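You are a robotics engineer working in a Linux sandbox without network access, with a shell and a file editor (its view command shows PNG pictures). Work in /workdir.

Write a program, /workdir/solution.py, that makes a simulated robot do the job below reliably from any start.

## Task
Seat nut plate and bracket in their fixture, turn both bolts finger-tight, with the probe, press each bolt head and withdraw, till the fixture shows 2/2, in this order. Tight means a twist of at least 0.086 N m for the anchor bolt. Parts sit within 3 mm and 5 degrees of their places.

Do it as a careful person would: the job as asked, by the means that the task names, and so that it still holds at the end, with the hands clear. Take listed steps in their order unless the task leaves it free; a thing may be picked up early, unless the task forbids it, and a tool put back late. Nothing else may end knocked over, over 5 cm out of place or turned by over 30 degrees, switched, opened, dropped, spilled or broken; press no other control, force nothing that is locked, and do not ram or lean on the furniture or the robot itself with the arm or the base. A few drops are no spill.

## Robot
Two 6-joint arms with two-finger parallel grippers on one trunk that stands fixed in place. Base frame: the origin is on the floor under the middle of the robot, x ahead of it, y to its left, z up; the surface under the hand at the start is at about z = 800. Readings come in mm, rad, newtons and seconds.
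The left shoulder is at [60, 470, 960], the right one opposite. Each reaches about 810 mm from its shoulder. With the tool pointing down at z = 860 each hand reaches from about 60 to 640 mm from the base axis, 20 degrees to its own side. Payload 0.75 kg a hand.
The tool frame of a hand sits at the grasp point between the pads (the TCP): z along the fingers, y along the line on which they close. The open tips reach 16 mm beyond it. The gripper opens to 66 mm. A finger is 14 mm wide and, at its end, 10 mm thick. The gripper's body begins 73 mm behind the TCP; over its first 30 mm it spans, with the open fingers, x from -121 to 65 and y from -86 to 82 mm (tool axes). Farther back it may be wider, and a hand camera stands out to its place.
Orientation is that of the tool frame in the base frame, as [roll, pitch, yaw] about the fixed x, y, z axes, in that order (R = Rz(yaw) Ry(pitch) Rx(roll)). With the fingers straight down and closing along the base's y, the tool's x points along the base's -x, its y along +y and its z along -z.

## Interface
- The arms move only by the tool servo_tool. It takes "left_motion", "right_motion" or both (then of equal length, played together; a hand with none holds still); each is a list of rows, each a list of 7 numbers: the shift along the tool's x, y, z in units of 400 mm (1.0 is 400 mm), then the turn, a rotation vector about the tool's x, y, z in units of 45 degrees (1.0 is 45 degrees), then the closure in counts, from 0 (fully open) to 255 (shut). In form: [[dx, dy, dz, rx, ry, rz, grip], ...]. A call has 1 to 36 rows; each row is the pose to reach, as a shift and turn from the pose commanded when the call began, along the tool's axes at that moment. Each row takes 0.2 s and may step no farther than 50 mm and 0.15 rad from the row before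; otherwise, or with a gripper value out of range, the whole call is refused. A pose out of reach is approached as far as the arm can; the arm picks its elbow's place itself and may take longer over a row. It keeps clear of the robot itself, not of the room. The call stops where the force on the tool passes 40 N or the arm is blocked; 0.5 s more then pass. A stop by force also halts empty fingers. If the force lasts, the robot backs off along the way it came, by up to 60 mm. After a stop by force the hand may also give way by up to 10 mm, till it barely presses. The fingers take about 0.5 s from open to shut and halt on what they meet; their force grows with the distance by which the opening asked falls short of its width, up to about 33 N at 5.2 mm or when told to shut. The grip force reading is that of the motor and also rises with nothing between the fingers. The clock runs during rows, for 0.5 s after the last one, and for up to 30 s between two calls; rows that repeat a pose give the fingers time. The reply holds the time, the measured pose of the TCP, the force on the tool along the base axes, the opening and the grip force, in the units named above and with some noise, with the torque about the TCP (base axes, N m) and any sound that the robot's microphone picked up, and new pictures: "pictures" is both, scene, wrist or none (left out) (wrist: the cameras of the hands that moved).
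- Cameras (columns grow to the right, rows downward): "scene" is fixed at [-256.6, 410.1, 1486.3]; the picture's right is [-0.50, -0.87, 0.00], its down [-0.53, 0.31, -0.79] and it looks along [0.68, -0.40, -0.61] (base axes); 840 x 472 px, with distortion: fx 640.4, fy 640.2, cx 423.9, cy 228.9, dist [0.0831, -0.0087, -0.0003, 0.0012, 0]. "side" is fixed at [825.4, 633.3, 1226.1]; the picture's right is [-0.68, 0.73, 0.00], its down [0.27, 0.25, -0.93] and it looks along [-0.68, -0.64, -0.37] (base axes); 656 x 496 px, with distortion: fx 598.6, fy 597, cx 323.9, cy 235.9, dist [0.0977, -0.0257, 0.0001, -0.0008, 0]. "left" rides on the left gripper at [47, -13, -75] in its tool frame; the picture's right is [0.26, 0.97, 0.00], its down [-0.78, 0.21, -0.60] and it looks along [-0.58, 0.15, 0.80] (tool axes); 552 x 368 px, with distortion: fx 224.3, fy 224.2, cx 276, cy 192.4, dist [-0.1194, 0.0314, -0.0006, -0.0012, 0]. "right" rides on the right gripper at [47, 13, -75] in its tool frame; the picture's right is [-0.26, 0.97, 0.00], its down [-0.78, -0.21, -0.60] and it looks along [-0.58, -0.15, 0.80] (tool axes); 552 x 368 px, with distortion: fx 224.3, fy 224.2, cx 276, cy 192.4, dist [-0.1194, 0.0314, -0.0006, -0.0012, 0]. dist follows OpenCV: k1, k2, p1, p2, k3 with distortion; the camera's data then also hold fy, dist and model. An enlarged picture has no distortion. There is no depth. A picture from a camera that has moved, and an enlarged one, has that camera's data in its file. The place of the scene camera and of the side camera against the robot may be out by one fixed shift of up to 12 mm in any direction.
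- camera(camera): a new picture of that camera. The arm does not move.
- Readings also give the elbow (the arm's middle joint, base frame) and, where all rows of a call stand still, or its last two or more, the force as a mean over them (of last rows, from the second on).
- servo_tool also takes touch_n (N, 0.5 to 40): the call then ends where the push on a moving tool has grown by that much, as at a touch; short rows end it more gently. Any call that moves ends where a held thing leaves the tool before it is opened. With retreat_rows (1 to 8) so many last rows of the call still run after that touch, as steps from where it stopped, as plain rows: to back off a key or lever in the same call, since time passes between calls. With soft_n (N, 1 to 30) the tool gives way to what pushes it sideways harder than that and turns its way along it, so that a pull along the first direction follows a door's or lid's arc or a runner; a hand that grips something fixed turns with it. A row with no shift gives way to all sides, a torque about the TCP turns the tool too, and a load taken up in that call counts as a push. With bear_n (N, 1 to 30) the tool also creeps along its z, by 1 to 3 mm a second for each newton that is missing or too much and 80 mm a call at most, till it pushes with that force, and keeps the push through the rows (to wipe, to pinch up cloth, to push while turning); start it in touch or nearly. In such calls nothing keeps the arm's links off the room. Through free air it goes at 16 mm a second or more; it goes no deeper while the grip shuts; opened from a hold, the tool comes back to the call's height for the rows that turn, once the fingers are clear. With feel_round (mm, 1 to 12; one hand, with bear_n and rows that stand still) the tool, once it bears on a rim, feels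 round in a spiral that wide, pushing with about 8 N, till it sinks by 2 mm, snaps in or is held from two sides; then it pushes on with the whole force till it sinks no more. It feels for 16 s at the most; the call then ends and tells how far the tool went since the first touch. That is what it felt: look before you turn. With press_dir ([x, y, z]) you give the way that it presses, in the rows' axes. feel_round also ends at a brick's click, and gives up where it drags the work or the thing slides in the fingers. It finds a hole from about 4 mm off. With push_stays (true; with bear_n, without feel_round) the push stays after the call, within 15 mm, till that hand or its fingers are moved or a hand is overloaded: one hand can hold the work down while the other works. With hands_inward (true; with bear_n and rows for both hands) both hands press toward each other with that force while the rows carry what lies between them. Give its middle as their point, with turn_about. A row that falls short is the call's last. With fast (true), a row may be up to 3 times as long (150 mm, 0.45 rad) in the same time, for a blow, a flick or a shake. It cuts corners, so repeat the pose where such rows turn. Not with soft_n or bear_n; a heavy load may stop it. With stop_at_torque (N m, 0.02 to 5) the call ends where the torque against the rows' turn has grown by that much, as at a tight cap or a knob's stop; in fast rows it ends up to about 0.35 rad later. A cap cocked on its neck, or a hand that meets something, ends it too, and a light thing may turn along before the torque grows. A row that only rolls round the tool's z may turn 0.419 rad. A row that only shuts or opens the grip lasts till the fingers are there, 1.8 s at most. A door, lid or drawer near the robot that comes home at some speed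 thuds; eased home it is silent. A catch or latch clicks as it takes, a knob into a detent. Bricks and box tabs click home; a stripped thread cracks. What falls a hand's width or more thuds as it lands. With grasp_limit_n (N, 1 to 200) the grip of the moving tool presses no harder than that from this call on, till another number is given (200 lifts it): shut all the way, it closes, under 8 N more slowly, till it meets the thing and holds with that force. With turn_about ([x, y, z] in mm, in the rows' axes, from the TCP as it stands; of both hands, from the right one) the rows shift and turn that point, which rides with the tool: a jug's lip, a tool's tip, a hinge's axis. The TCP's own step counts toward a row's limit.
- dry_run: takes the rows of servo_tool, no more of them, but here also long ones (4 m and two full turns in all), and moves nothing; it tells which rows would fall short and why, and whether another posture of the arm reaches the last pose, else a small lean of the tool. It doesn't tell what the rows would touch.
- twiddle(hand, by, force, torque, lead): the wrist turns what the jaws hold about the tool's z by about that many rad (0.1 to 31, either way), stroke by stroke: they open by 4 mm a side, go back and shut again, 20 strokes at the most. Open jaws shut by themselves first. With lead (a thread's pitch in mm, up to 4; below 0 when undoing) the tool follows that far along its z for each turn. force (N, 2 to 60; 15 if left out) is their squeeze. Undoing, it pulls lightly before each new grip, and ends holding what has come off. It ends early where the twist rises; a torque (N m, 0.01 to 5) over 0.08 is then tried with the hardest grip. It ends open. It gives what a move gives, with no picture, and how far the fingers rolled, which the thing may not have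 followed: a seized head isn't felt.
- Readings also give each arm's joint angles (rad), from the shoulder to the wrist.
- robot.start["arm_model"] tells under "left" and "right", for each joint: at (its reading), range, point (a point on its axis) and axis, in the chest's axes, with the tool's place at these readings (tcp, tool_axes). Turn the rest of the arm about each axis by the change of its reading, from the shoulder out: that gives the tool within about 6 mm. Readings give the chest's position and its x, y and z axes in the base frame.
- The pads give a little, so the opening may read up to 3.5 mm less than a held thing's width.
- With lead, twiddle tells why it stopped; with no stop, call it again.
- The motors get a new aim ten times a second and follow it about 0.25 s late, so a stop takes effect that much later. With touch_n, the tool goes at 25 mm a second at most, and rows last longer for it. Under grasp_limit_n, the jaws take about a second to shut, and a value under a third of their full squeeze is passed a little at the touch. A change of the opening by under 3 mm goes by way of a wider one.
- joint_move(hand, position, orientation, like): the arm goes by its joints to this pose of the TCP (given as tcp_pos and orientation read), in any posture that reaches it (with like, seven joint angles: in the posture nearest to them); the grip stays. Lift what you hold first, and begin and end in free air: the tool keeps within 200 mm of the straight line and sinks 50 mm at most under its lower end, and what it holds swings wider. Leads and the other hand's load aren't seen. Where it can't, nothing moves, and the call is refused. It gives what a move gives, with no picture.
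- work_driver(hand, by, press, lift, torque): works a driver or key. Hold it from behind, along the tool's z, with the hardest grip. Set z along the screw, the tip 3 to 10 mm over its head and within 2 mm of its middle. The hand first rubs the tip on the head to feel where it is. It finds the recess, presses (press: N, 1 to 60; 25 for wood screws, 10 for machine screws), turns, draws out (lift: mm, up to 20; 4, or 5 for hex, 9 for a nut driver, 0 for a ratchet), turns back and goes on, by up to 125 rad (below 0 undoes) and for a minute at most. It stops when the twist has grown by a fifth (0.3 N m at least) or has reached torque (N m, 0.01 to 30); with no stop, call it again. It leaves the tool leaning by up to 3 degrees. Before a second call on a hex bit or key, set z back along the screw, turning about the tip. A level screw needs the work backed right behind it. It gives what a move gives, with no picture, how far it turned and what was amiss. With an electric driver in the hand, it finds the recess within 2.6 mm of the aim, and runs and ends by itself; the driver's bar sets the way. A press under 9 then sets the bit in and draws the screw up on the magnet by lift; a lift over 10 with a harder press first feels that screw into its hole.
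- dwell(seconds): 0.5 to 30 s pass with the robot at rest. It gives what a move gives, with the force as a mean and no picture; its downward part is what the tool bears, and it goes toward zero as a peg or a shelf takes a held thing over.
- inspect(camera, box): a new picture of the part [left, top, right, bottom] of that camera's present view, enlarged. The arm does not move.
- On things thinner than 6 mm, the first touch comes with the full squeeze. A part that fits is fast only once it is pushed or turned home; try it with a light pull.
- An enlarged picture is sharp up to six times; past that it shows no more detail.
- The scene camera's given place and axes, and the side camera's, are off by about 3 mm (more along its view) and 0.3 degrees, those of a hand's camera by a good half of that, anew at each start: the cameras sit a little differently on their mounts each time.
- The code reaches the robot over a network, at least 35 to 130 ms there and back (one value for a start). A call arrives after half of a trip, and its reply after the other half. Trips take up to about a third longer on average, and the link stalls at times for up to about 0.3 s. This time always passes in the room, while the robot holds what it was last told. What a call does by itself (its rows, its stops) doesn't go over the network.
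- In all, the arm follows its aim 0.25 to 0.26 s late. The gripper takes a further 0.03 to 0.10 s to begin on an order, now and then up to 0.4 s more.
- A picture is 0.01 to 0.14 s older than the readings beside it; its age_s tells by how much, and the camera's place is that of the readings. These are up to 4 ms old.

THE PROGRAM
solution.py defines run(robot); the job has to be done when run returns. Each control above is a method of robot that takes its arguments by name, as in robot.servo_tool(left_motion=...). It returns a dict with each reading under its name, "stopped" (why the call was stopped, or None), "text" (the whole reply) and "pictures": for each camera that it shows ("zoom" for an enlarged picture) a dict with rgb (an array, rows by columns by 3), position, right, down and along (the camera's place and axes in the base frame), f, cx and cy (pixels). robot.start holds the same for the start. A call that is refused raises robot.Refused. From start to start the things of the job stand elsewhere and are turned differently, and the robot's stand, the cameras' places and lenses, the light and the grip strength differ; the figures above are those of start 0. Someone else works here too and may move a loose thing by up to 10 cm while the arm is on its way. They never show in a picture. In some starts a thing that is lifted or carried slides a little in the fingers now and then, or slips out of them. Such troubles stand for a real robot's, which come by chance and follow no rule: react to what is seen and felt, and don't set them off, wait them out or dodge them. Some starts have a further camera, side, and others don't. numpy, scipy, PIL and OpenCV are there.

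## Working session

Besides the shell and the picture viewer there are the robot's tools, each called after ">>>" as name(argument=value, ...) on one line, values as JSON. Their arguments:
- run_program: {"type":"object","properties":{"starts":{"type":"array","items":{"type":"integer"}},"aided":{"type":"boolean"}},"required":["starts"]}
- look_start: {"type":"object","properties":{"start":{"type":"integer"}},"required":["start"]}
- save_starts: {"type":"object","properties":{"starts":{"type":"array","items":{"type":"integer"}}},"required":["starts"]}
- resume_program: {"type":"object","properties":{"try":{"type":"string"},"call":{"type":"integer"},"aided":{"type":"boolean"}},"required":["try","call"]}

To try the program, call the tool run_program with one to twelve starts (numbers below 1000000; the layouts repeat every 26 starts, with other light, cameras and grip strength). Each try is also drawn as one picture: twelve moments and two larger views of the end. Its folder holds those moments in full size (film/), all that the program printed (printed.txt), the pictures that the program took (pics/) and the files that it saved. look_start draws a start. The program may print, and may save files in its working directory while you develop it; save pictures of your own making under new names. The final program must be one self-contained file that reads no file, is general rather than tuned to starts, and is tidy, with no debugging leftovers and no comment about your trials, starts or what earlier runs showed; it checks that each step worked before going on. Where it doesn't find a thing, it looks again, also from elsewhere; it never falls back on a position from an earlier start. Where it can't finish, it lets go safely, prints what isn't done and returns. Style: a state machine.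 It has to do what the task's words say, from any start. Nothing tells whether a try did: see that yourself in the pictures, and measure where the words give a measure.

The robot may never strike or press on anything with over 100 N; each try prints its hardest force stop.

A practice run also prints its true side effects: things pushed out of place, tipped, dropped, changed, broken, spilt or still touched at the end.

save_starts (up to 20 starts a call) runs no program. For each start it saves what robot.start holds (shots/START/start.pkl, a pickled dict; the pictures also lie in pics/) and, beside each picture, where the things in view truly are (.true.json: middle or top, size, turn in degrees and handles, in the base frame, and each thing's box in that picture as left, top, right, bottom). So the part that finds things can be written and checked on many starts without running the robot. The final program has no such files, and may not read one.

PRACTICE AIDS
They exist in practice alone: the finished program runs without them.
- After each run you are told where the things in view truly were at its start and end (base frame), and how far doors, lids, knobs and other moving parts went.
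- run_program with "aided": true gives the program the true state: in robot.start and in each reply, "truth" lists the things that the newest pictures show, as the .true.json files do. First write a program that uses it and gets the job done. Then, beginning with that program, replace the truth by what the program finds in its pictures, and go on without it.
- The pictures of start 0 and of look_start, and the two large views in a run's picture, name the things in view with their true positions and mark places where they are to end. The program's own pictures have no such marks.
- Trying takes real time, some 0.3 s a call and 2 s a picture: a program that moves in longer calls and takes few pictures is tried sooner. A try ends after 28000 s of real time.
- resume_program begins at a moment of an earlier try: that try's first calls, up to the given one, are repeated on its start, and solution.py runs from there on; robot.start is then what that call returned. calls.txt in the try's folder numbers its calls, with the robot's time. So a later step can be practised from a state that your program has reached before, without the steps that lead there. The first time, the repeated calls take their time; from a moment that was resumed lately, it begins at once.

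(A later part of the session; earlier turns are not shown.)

```bash
cd /workdir; ls; ls src; wc -l src/*
```

```text
an1.py
an2.py
dev.py
dimfit.py
dimview.py
grid.py
hy.py
hy2.py
log.txt
m1.py
m10.py
m2.py
m3.py
m4.py
m5.py
m6.py
m7.py
m8.py
m9.py
mk.py
mkstate.py
mont.py
pics
plantest.py
prog.py
reach.py
runs
shots
solution.py
src
start0
state.py
summ.py
t1.py
t2.py
t3.py
t4.py
t5.py
test1.py
test2.py
test3.py
test4.py
test5.py
tools.py
v
a_geometry.py
b_shapes.py
c_models.py
d_view.py
e_linkage.py
f_belief.py
g_arm.py
h_eyes.py
i_bench.py
j_planner.py
k_scout.py
l_hands.py
   85 src/a_geometry.py
  110 src/b_shapes.py
   62 src/c_models.py
  194 src/d_view.py
   49 src/e_linkage.py
   72 src/f_belief.py
  189 src/g_arm.py
   56 src/h_eyes.py
  108 src/i_bench.py
  251 src/j_planner.py
   86 src/k_scout.py
   85 src/l_hands.py
 1347 total
```

```bash
cd /workdir; cat src/a_geometry.py src/b_shapes.py src/c_models.py
```

```text
import itertools

import cv2
import numpy as np
from scipy.spatial import ConvexHull
from scipy.spatial.transform import Rotation

DEG = np.pi / 180
X, Y, Z = np.eye(3)


# ---------------------------------------------------------------- geometry (mm, rad, 4 x 4 poses)

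def shift(*xyz):
    pose = np.eye(4)
    pose[:3, 3] = np.ravel(xyz)
    return pose


def turn(vector):
    pose = np.eye(4)
    pose[:3, :3] = cv2.Rodrigues(np.asarray(vector, float))[0]
    return pose


def frame(origin, x, y, z):
    pose = shift(origin)
    pose[:3, :3] = np.column_stack([x, y, z])
    return pose


def inverse(pose):
    back = np.eye(4)
    back[:3, :3] = pose[:3, :3].T
    back[:3, 3] = -pose[:3, :3].T @ pose[:3, 3]
    return back


def carry(pose, points):
    return np.asarray(points, float) @ pose[:3, :3].T + pose[:3, 3]


def unit(v):
    return v / np.maximum(np.linalg.norm(v, axis=-1, keepdims=True), 1e-9)


def length(v):
    return float(np.linalg.norm(v))


def rotation_vector(pose):
    return Rotation.from_matrix(pose[:3, :3]).as_rotvec()


def nudged(pose, twist):
    """The pose, shifted by twist[:3] and turned about its own origin by twist[3:], both in the outer axes."""
    moved = turn(twist[3:]) @ pose
    moved[:3, 3] = pose[:3, 3] + twist[:3]
    return moved


def twist_between(start, end):
    return np.r_[end[:3, 3] - start[:3, 3], rotation_vector(end @ inverse(start))]


def cross_matrix(v):
    return np.array([[0, -v[2], v[1]], [v[2], 0, -v[0]], [-v[1], v[0], 0]])


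def lever(arm):
    """Maps a twist about one point to the same motion about a point that lies `arm` from it."""
    matrix = np.eye(6)
    matrix[:3, 3:] = -cross_matrix(arm)
    return matrix


def spread(mm, degrees, axes=np.eye(4)):
    """The covariance of a twist, from its standard deviations along and about the axes of a pose."""
    sigma = np.r_[np.broadcast_to(mm, 3), np.broadcast_to(degrees, 3) * DEG]
    scaled = np.kron(np.eye(2), axes[:3, :3]) * sigma
    return scaled @ scaled.T


def wrapped(angle, period=2 * np.pi):
    return (angle + period / 2) % period - period / 2


# ---------------------------------------------------------------- shapes made of convex solids

class Solid:
    """A convex solid. A dark one is darker than what surrounds it; a flat mark has no sides."""

    def __init__(self, corners, dark=False, mark=False, creases=True):
        self.corners = np.asarray(corners, float)
        self.low, self.high = self.corners.min(axis=0), self.corners.max(axis=0)
        self.dark, self.mark, self.creases = dark, mark, creases
        self.hull = ConvexHull(self.corners)
        self.planes = np.unique(self.hull.equations.round(5), axis=0)

    def distance(self, points):
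        """A lower bound of each point's distance from the solid; below 0 inside it."""
        return (points @ self.planes[:, :3].T + self.planes[:, 3]).max(axis=1)

    def hides(self, eye, points, margin=-0.15):
        at_eye = self.planes[:, :3] @ eye + self.planes[:, 3] - margin
        at_point = points @ self.planes[:, :3].T + self.planes[:, 3] - margin
        with np.errstate(divide='ignore', invalid='ignore'):
            share = at_eye / (at_eye - at_point)
        enters = np.where((at_eye > 0) & (at_point <= 0), share, 0).max(axis=1)
        leaves = np.where((at_eye <= 0) & (at_point > 0), share, 1).min(axis=1)
        return (enters < leaves) & ~((at_eye > 0) & (at_point > 0)).any(axis=1)

    def edge_samples(self, step):
        """Rows of point, tangent, the two faces' normals, length, is a crease, is dark."""
        rows, normals = [], self.hull.equations[:, :3]
        for face, others in enumerate(self.hull.neighbors):
            for other in others[others > face]:
                bend = normals[face] @ normals[other]
                a, b = self.corners[np.intersect1d(self.hull.simplices[face], self.hull.simplices[other])]
                if bend > 0.9998 or length(b - a) < 0.3:
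                    continue
                count = max(1, round(length(b - a) / step))
                for share in (np.arange(count) + 0.5) / count:
                    rows.append(np.r_[a + share * (b - a), unit(b - a), normals[face], normals[other],
                                      length(b - a) / count, self.creases and bend < 0.8, self.dark])
        return np.array(rows)


def box(x, y, z, **kind):
    return Solid(list(itertools.product(sorted(x), sorted(y), sorted(z))), **kind)


def prism(outline, z, **kind):
    return Solid([(x, y, level) for x, y in outline for level in z], **kind)


def lathe(profile, at=(0, 0), sides=28, **kind):
    """A solid of revolution from (radius, height) pairs."""
    angles = np.arange(sides) * 2 * np.pi / sides
    return Solid([(at[0] + r * np.cos(a), at[1] + r * np.sin(a), z) for r, z in profile for a in angles], **kind)


def disc(radius, z, at=(0, 0), **kind):
    return lathe([(radius, z - 0.05), (radius, z + 0.05)], at, sides=16, mark=True, **kind)


def rounded(half_x, half_y, radius):
    arc = np.linspace(0, np.pi / 2, 4)
    return [(sx * (half_x - radius + radius * np.cos(a)), sy * (half_y - radius + radius * np.sin(a)))
            for sx in (-1, 1) for sy in (-1, 1) for a in arc]


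class Shape:
    """A rigid thing, with samples along its edges. It looks the same after each `period` about its z; 0: at any turn."""

    def __init__(self, solids, step, period=2 * np.pi):
        self.solids = [solid for solid in solids if not solid.mark]
        self.corners = np.vstack([solid.corners for solid in self.solids])
        self.low, self.high = self.corners.min(axis=0), self.corners.max(axis=0)
        self.middle, self.radius = (self.low + self.high) / 2, length(self.high - self.low) / 2
        self.period = period
        kept = []
        for solid in solids:
            rows = solid.edge_samples(step)
            point, first, second = rows[:, :3], rows[:, 6:9], rows[:, 9:12]
            others = [other for other in self.solids if other is not solid]
            if solid.mark:
                rows = rows[~self.covers(others, point + 0.3 * (first + second))]
            elif others:
                a, b, both = (self.covers(others, point + 0.2 * v) for v in (first - second, second - first, first + second))
                rows = rows[~((a | b) & ~both | a & b)]
            kept.append(rows)
        self.edges = np.vstack(kept)
        self.cloud = self.edges[np.unique(np.round(self.edges[:, :3] / 7), axis=0, return_index=True)[1], :3]

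    @staticmethod
    def covers(solids, points):
        return np.any([solid.distance(points) < 0 for solid in solids], axis=0)

    def hides(self, eye, points, margin=-0.15):
        return np.any([solid.hides(eye, points, margin) for solid in self.solids], axis=0)

    def distance(self, points):
        return np.min([solid.distance(points) for solid in self.solids], axis=0)

    def visible_edges(self, eye):
        """Points, tangents, outward directions, lengths and darkness of the edges that face the eye."""
        edges = self.edges
        sight = eye - edges[:, :3]
        first, second = (edges[:, 6:9] * sight).sum(axis=1) > 0, (edges[:, 9:12] * sight).sum(axis=1) > 0
        outline = first != second
        keep = outline | first & second & (edges[:, 13] > 0)
        keep[keep] = ~self.hides(eye, edges[keep, :3])
        edges = edges[keep]
        return edges[:, :3], edges[:, 3:6], edges[:, 6:9] + edges[:, 9:12], edges[:, 12], edges[:, 14] * outline[keep]


# ---------------------------------------------------------------- the things of the job, each standing on z = 0

TABLE = 800.0
DECK, REST = 12.0, 26.0                         # heights of the fixture's plate and of the bracket's rests
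NEST_X, HOLE_Y = -17.8, 30.0                    # the two bolt holes, on the fixture
PINS = ((-25.9, 70.0), (-7.9, -70.0))
BRACKET_X, SHEET = -10.8, 2.2                   # the seated bracket's origin, and its thickness
SHANK, BOLT_TOP, PITCH = 16.0, 26.0, 1.5
SCREEN = ((38.8, 50.0, 82.4), (38.8, -50.0, 82.4), (38.8, -50.0, 60.5), (38.8, 50.0, 60.5))


def fixture_shape(loaded=False):
    solids = [box((-67.3, 67.3), (-105, 105), (0, DECK)), box((38.8, 66), (-59.3, 59.3), (DECK, 87)),
              box((-61.4, -50.5), (-55, 55), (DECK - 0.05, DECK + 0.05), dark=True, mark=True),
              box((38.75, 38.85), (-50, 50), (60.5, 82.4), dark=True, mark=True)]
    black = dict(dark=True, creases=False)
    for side, pin in zip((1, -1), PINS):
        solids += [lathe([(4, REST), (4, REST + 11), (1.8, REST + 16.8)], pin, 16)]
        solids += [lathe([(5, DECK), (5, DECK + 1)], (x, side * 95.2), 16, **black) for x in (-57.6, 57.6)]
        if not loaded:
            solids += [lathe([(10.8, DECK), (10.8, REST - 0.4)], pin, dark=True),
                       box((NEST_X - 16.7, NEST_X + 16.7), (side * 50.9, side * 55.7), (DECK, 18.8), **black)]
            solids += [box((NEST_X + k * 12.9, NEST_X + k * 16.7), (side * 34.4, side * 50.9), (DECK, 18.8), **black)
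                       for k in (1, -1)]
    return Shape(solids, 3)


def bracket_shape():
    half = [(-31, 73), (-19, 85), (28, 85), (31, 82)]
    solids = [prism(half + [(x, -y) for x, y in half], (0, SHEET))]
    solids += [Solid([(x, side * y, z) for x in (28, 31) for side in (1, -1) for y, z in outline])
               for outline in (((80, SHEET), (80, 13.6), (40, 19.7)), ((40, 19.69), (24, 37.8)))]
    solids += [disc(6.3, SHEET, (NEST_X - BRACKET_X, y)) for y in (-HOLE_Y, HOLE_Y)]
    solids += [disc(4.8, SHEET, (x - BRACKET_X, y)) for x, y in PINS]
    solids += [box((-21, 28), (y - 1.9, y + 1.9), (SHEET - 0.05, SHEET + 0.05), mark=True) for y in (-52.2, 0, 52.2)]
    solids += [Solid([(x + e, y, 24.4 + z) for e in (-0.05, 0.05) for y, z in rounded(13, 5.4, 4.5)], mark=True)
               for x in (28, 31)]
    return Shape(solids, 3)


def finger_shape(gap, whole=False):
    """Both fingers, in the tool's frame: their tapering ends, or the whole of them."""
    levels = [((8.7, -1.3), (0, 1.7), 15.5), ((18.8, -19.4), (5, 24.4), -36)]
    levels += [((28, -28), (5, 25.7), -50), ((28, -28), (5, 25.7), -70)] if whole else []
    return Shape([Solid([(x, side * (gap / 2 + y), z) for xs, ys, z in levels for x in xs for y in ys],
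                        dark=True, creases=False) for side in (1, -1)], 30 if whole else 1.5)


FIXTURE, LOADED_FIXTURE, BRACKET = fixture_shape(), fixture_shape(loaded=True), bracket_shape()
PLATE = Shape([prism(rounded(11.9, 50, 2.5), (0, 14))] + [disc(6.1, 14, (0, y)) for y in (-HOLE_Y, HOLE_Y)], 2.5, np.pi)
BOLT = Shape([lathe([(4.2, 0), (4.9, 0.8), (4.9, SHANK)], sides=20),
              lathe([(11, SHANK), (11, SHANK + 1.2), (7.5, SHANK + 2.3)]),
              lathe([(8.08, SHANK + 1.8), (8.08, BOLT_TOP - 0.5)], sides=6)], 1.2, np.pi / 3)
PROBE = Shape([lathe([(13, 0), (13, 26), (9, 30)], dark=True), lathe([(9, 30), (9, 42)], dark=True),
               lathe([(9.3, 42), (9.3, 57)]), lathe([(9, 57), (9, 68)], dark=True),
               lathe([(10.5, 68), (17, 79), (17, 85)]), lathe([(16, 85), (16, 153)], dark=True),
               lathe([(17, 153), (17, 176), (14, 180)])], 3, 0)
HOLDER = Shape([box((-35, 35), (-35, 35), (0, 7.8), dark=True), lathe([(21.1, 7.8), (21.1, 58.3)]), disc(17.3, 58.3),
                box((-33.3, -23.1), (-20, 20), (7.75, 7.85), mark=True)], 3)
BLOCK = Shape([prism(rounded(16, 40, 3), (0, 21.8))] + [disc(5.8, 21.8, (0, y), dark=True) for y in (-22, 22)], 2.5, np.pi)
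```

```bash
cd /workdir; cat src/d_view.py src/e_linkage.py src/f_belief.py
```

```text
# ---------------------------------------------------------------- pictures and fitting shapes to them

class Fit:
    """A pose found in a picture, how much of the shape's outline supports it, and how well it is pinned down."""

    def __init__(self, pose, support=0.0, seen=0.0, information=np.zeros((6, 6))):
        self.pose, self.support, self.seen, self.information = pose, support, seen, information


class View:
    """An undistorted picture, its camera's pose, and what is known to block its sight."""

    def __init__(self, picture, camera=None):
        self.rgb = np.ascontiguousarray(picture['rgb'])
        self.f, self.centre = picture['f'], np.array([picture['cx'], picture['cy']])
        self.size = np.array(self.rgb.shape[1::-1])
        self.camera = self.given_camera(picture) if camera is None else camera
        self.blockers, self.source, self.original = [], None, None
        self._slopes, self._responses = {}, {}

    @staticmethod
    def given_camera(picture):
        camera = frame(picture['position'], picture['right'], picture['down'], picture['along'])
        return shift(camera[:3, 3]) @ turn(rotation_vector(camera))

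    @property
    def eye(self):
        return self.camera[:3, 3]

    def project(self, points):
        local = carry(inverse(self.camera), points)
        return self.centre + self.f * local[..., :2] / np.maximum(local[..., 2:], 1e-3)

    def ray(self, pixel):
        flat = (np.asarray(pixel, float) - self.centre) / self.f
        return np.concatenate([flat, np.ones_like(flat[..., :1])], axis=-1) @ self.camera[:3, :3].T

    def on_level(self, pixel, z):
        ray = self.ray(pixel)
        return self.eye + ray * (z - self.eye[2]) / ray[..., 2:]

    def scale(self, point):
        """Pixels to the millimetre at a point."""
        return self.f / max((point - self.eye) @ self.camera[:3, 2], 10.0)

    def shows(self, points, border=2):
        points = np.atleast_2d(points)
        pixels = self.project(points)
        shown = ((pixels > border) & (pixels < self.size - 1 - border)).all(axis=1)
        if self.original is not None:
            shown[shown] = self.original.shows(points[shown], border)
        for shape, pose, margin in self.blockers:
            back = inverse(pose)
            shown[shown] = ~shape.hides(carry(back, self.eye), carry(back, points[shown]), margin)
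        return shown

    def from_above(self, points, border, scale):
        """The bench around some points as a camera in the same place would show it if it looked straight down."""
        height = self.eye[2] - TABLE
        low, high = (points[:, :2].min(axis=0) - border - self.eye[:2]), (points[:, :2].max(axis=0) + border - self.eye[:2])
        width, depth = ((high - low) * scale).astype(int)
        top = View(dict(rgb=np.zeros((depth, width, 3), np.uint8), f=scale * height, cx=-low[0] * scale, cy=high[1] * scale),
                   frame(self.eye, X, -Y, -Z))
        ground = top.on_level(np.dstack(np.meshgrid(np.arange(width), np.arange(depth))), TABLE)
        smooth = cv2.GaussianBlur(self.rgb, (0, 0), max(0.35 * self.scale(points.mean(axis=0)) / scale, 0.3))
        top.rgb = cv2.remap(smooth, self.project(ground).astype(np.float32), None, cv2.INTER_LINEAR,
                            borderMode=cv2.BORDER_REPLICATE)
        top.original = self
        return top

    def outline(self, shape, pose):
        """The shape's visible edge samples: points, pixels, outward normals, weights, darkness; and their share."""
        points, tangents, outward, lengths, dark = shape.visible_edges(carry(inverse(pose), self.eye))
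        points, tangents, outward = carry(pose, points), tangents @ pose[:3, :3].T, outward @ pose[:3, :3].T
        pixels = self.project(points)
        along = self.project(points + 0.1 * tangents) - pixels
        normals = unit(along[:, ::-1] * [1, -1])
        normals *= np.where(((self.project(points + 0.1 * outward) - pixels) * normals).sum(axis=1) < 0, -1, 1)[:, None]
        weights = lengths * np.linalg.norm(np.cross(tangents, unit(points - self.eye)), axis=1)
        shown = self.shows(points)
        return (points[shown], pixels[shown], normals[shown], weights[shown], dark[shown],
                weights[shown].sum() / max(weights.sum(), 1e-9))

    def slopes(self, blur):
        if blur not in self._slopes:
            smooth = cv2.GaussianBlur(np.sqrt(self.rgb.astype(np.float32) + 12) * 22, (0, 0), blur)
            self._slopes[blur] = [cv2.Scharr(smooth, cv2.CV_32F, *order, scale=(blur + 0.6) / 32) for order in ((1, 0), (0, 1))]
        return self._slopes[blur]

    @staticmethod
    def edge_strength(dx, dy, nx, ny):
        """How strongly the colour changes across a direction and not along it, and whether it gets lighter."""
        across, along = dx * nx + dy * ny, dx * ny - dy * nx
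        strength = np.sqrt((across ** 2).mean(axis=-1)) - np.sqrt((along ** 2).mean(axis=-1))
        return np.maximum(strength, 0), across.sum(axis=-1) > 0

    def responses(self, shrink):
        """Edge maps for 16 signed directions, on a picture made smaller by `shrink`."""
        if shrink not in self._responses:
            dx, dy = (slope[::shrink, ::shrink] for slope in self.slopes(max(0.8, 0.5 * shrink)))
            rising, falling = [], []
            for angle in np.arange(8) * np.pi / 8:
                strength, lighter = self.edge_strength(dx, dy, np.float32(np.cos(angle)), np.float32(np.sin(angle)))
                strength = strength ** 2 / (strength ** 2 + 20)
                for maps, side in ((rising, lighter), (falling, ~lighter)):
                    wide = cv2.dilate(strength * side, np.ones((3, 3), np.uint8))
                    maps.append(0.5 * (wide + strength * side))
            self._responses[shrink] = rising + falling
        return self._responses[shrink]

    def search(self, shape, poses, reach, grain, level=False):
        """Tries each pose at every shift in the picture of up to `reach` mm; gives the best of each, best first."""
        scale = self.scale(carry(poses[0], shape.middle))
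        shrink = int(np.clip(round(grain * scale), 1, 8))
        radius = int(min(reach * scale, self.size.max()) / shrink) + 1
        signed = [np.pad(m, radius + 1) for m in self.responses(shrink)]
        either = [np.maximum(a, b) for a, b in zip(signed[:8], signed[8:])] * 2
        found, width = [], 2 * radius + 1
        for pose in poses:
            _, pixels, normals, weights, dark, share = self.outline(shape, pose)
            if len(pixels) < 8:
                continue
            total = np.zeros((width, width), np.float32)
            bins = np.round(np.arctan2(normals[:, 1], normals[:, 0]) * 8 / np.pi).astype(int) % 16
            for (u, v), index, weight, is_dark in zip(np.round(pixels / shrink).astype(int) + 1, bins, weights, dark):
                total += (signed if is_dark else either)[index][v:v + width, u:u + width] * np.float32(weight)
            _, best, _, place = cv2.minMaxLoc(total)
            middle = carry(pose, shape.middle)
            pixel = self.project(middle) + (np.array(place) - radius) * shrink
            moved = self.on_level(pixel, middle[2]) if level else self.eye + unit(self.ray(pixel)) * length(middle - self.eye)
            found.append(Fit(shift(moved - middle) @ pose, best / weights.sum(), share))
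        return sorted(found, key=lambda fit: -fit.support)

    def edges_near(self, pixels, normals, dark, reach):
        """The edges within `reach` pixels of each sample, along its normal: their offsets and strengths."""
        blur = 0.8 if reach < 8 else 1.3
        steps = np.arange(-np.ceil(reach) - 1, np.ceil(reach) + 1.5)
        grid = (pixels[:, None] + normals[:, None] * steps[:, None]).astype(np.float32)
        dx, dy = (cv2.remap(slope, grid, None, cv2.INTER_LINEAR) for slope in self.slopes(blur))
        strength, lighter = self.edge_strength(dx, dy, normals[:, 0, None, None], normals[:, 1, None, None])
        strength = strength * (lighter | (dark[:, None] == 0))
        before, here, after = strength[:, :-2], strength[:, 1:-1], strength[:, 2:]
        offsets = steps[1:-1] + 0.5 * (after - before) / np.maximum(2 * here - before - after, 1e-6)
        peak = (here >= before) & (here > after)
        return np.where(peak, offsets, 0), np.where(peak, here, 0)

    def refine(self, shape, pose, expected, doubt, reach=2.5):
        """Pulls a pose onto the edges within `reach` mm, held to the expected pose as far as its covariance says."""
        scale = self.scale(carry(pose, shape.middle))
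        prior, tight = np.linalg.inv(doubt), max(0.8, 0.2 * scale)
        for width in np.geomspace(max(reach * scale / 1.5, tight), tight, 5):
            points, pixels, normals, weights, dark, share = self.outline(shape, pose)
            if len(points) < 8:
                return Fit(pose)
            offsets, strengths = self.edges_near(pixels, normals, dark, 2.5 * width)
            sure = strengths ** 2 / (strengths ** 2 + 12)
            local = carry(inverse(self.camera), points)
            pull = np.c_[normals, -(normals * local[:, :2]).sum(axis=1) / local[:, 2]] * self.f / local[:, 2:]
            pull = pull @ self.camera[:3, :3].T
            jacobian = np.c_[pull, np.cross(points - pose[:3, 3], pull)]
            twist, error = np.zeros(6), twist_between(expected, pose)
            for _ in range(5):
                near = np.exp(-0.5 * ((offsets - (jacobian @ twist)[:, None]) / width) ** 2)
                votes = sure * (strengths + 10) / 20 * near
                trust = votes.sum(axis=1) / (votes.sum(axis=1) + 0.15)
                target = (votes * offsets).sum(axis=1) / (votes.sum(axis=1) + 1e-9)
                weight = trust * weights / weights.sum() * 60 * share / width ** 2
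                information = jacobian.T @ (jacobian * weight[:, None])
                twist = np.linalg.solve(information + prior, jacobian.T @ (weight * target) - prior @ error)
            pose = nudged(pose, twist)
        near = np.exp(-0.5 * ((offsets - (jacobian @ twist)[:, None]) / (1.3 * width)) ** 2)
        return Fit(pose, float((sure * near).max(axis=1) @ weights / weights.sum()), share, information)

    def locate(self, shape, expected, doubt):
        """The best fit of a shape within its doubt: straight from the expected pose, or after a search around it."""
        about_middle = lever(expected[:3, :3] @ shape.middle)
        sigma = np.sqrt(np.diag(about_middle @ doubt @ about_middle.T))
        axis = expected[:3, 2]
        spin = min(2.5 * np.sqrt(axis @ doubt[3:, 3:] @ axis), shape.period / 2)
        reach = 3 * sigma[:3].max()
        fits = [self.refine(shape, expected, expected, doubt, np.clip(reach / 2, 1.2, 3))]
        if reach > 2.5 or spin * shape.radius > 2.5:
            count = int(spin * shape.radius / 3)
            turned = [expected @ turn(Z * angle) for angle in np.arange(-count, count + 1) * spin / (count + 0.5)]
            rough = self.search(shape, turned, reach + 1, np.clip(shape.radius / 40, 0.5, 2))
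            fits += [self.refine(shape, fit.pose, expected, doubt, np.clip(shape.radius / 15, 1.5, 5)) for fit in rough[:2]]

        def merit(fit):
            twist = twist_between(expected, fit.pose)
            return fit.support - 0.002 * twist @ np.linalg.solve(doubt, twist)
        best = max(fits, key=merit)
        return self.refine(shape, best.pose, expected, doubt, 1.2) if merit(best) > 0.8 * best.support else Fit(expected)


# ---------------------------------------------------------------- one arm's links and joints

class Linkage:
    """Shoulder turn, shoulder lift, elbow, forearm roll, wrist bend and tool roll; the elbow points up."""
    UPPER, FORE, HAND, KINK = 305.85, 300.0, 199.7, 0.196

    def __init__(self, start, side):
        model = start['arm_model'][side]
        self.shoulder = np.round(np.add(start['chest position'], model['point'][1]))
        mirror = np.sign(model['axis'][0][2])
        self.senses = np.array([mirror, 1, 1, mirror, 1, mirror])
        self.low, self.high = np.sort(np.delete(model['range'], 2, axis=0).T * self.senses, axis=0)

    def frames(self, q):
        """For each joint a frame whose origin lies on its axis, and last the tool's."""
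        steps = (turn(Z * q[0]), turn(Y * (q[1] + self.KINK)), shift(Z * self.UPPER) @ turn(Y * (q[2] - self.KINK)),
                 turn(Z * q[3]), shift(Z * self.FORE) @ turn(Y * q[4]), turn(Z * q[5]), shift(Z * self.HAND))
        return list(itertools.accumulate(steps, np.matmul, initial=shift(self.shoulder)))[1:]

    def tool(self, q):
        return self.frames(q)[-1]

    def jacobian(self, q):
        *joints, tool = self.frames(q)
        axes = np.array([joint[:3, column] for joint, column in zip(joints, (2, 1, 1, 2, 1, 2))])
        return np.c_[np.cross(axes, [tool[:3, 3] - joint[:3, 3] for joint in joints]), axes].T

    def to_wrist(self, poses):
        return poses[..., :3, 3] - self.HAND * poses[..., :3, 2] - self.shoulder

    def spare_reach(self, poses):
        return self.UPPER + self.FORE - np.linalg.norm(self.to_wrist(poses), axis=-1)

    def solve(self, poses, spare=1.0):
        """The joint angles for poses; where one is too far, the wrist is drawn back toward the shoulder."""
        x, y, z = np.moveaxis(self.to_wrist(poses), -1, 0)
        span = np.clip(np.sqrt(x * x + y * y + z * z), 50, self.UPPER + self.FORE - spare)
        bend = np.arccos((span ** 2 - self.UPPER ** 2 - self.FORE ** 2) / (2 * self.UPPER * self.FORE))
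        heading = np.arctan2(y, x)
        lift = np.arctan2(np.hypot(x, y), z) - np.arctan2(self.FORE * np.sin(bend), self.UPPER + self.FORE * np.cos(bend))
        (cos_h, cos_p), (sin_h, sin_p) = np.cos([heading, lift + bend]), np.sin([heading, lift + bend])
        rows = np.moveaxis(poses[..., :3, :3], (-2, -1), (0, 1))
        outward = cos_h * rows[0] + sin_h * rows[1]
        forearm = sin_p * outward + cos_p * rows[2]
        roll = np.arctan2(cos_h * rows[1, 2] - sin_h * rows[0, 2], cos_p * outward[2] - sin_p * rows[2, 2])
        return np.stack([heading, lift - self.KINK, bend + self.KINK, roll, np.arccos(np.clip(forearm[2], -1, 1)),
                         np.arctan2(forearm[1], -forearm[0])], axis=-1)


# ---------------------------------------------------------------- what is believed, and how surely

class Belief:
    """One Kalman filter over the joints' offsets, the cameras' mounts and the things' poses: six numbers a part."""

    def __init__(self):
        self.parts, self.covariance = [], np.zeros((0, 0))

    def block(self, part):
        if part not in self.parts:
            self.parts.append(part)
            self.covariance = np.pad(self.covariance, (0, 6))
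        return slice(6 * self.parts.index(part), 6 * self.parts.index(part) + 6)

    def reset(self, part, doubt):
        block = self.block(part)
        self.covariance[block], self.covariance[:, block] = 0, 0
        self.covariance[block, block] = doubt

    def loosen(self, part, doubt):
        block = self.block(part)
        self.covariance[block, block] += doubt

    def reading(self, links):
        matrix = np.zeros((6, len(self.covariance)))
        for part, link in links:
            matrix[:, self.block(part)] += link
        return matrix

    def doubt(self, links):
        matrix = self.reading(links)
        return matrix @ self.covariance @ matrix.T

    def learn(self, links, doubt, twist, information):
        """Takes in that a fit, begun with this doubt, moved by this twist and gained this information."""
        gain = self.covariance @ self.reading(links).T @ np.linalg.inv(doubt)
        self.covariance -= gain @ (doubt - np.linalg.inv(np.linalg.inv(doubt) + information)) @ gain.T
        self.covariance = (self.covariance + self.covariance.T) / 2
        for part, correction in zip(self.parts, (gain @ twist).reshape(-1, 6)):
            part.correct(correction)


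class Body:
    """Something with an estimated pose: in the base frame, or in the frame of the hand that it rides on."""

    def __init__(self, name, shape=None):
        self.name, self.shape, self.local, self.rider = name, shape, None, None

    @property
    def found(self):
        return self.local is not None

    @property
    def pose(self):
        return self.local if self.rider is None else self.rider.pose @ self.local

    @property
    def middle(self):
        return carry(self.pose, self.shape.middle)

    def correct(self, twist):
        self.local = nudged(self.local, twist)

    def links(self, point):
        """How the errors of the filter's parts move a point that is fixed to this body."""
        if self.rider is None:
            return [(self, lever(point - self.pose[:3, 3]))]
        tool = self.rider.pose
        return [(self, lever(point - self.pose[:3, 3]) @ np.kron(np.eye(2), tool[:3, :3])),
                (self.rider, lever(point - tool[:3, 3]) @ self.rider.jacobian)]
```

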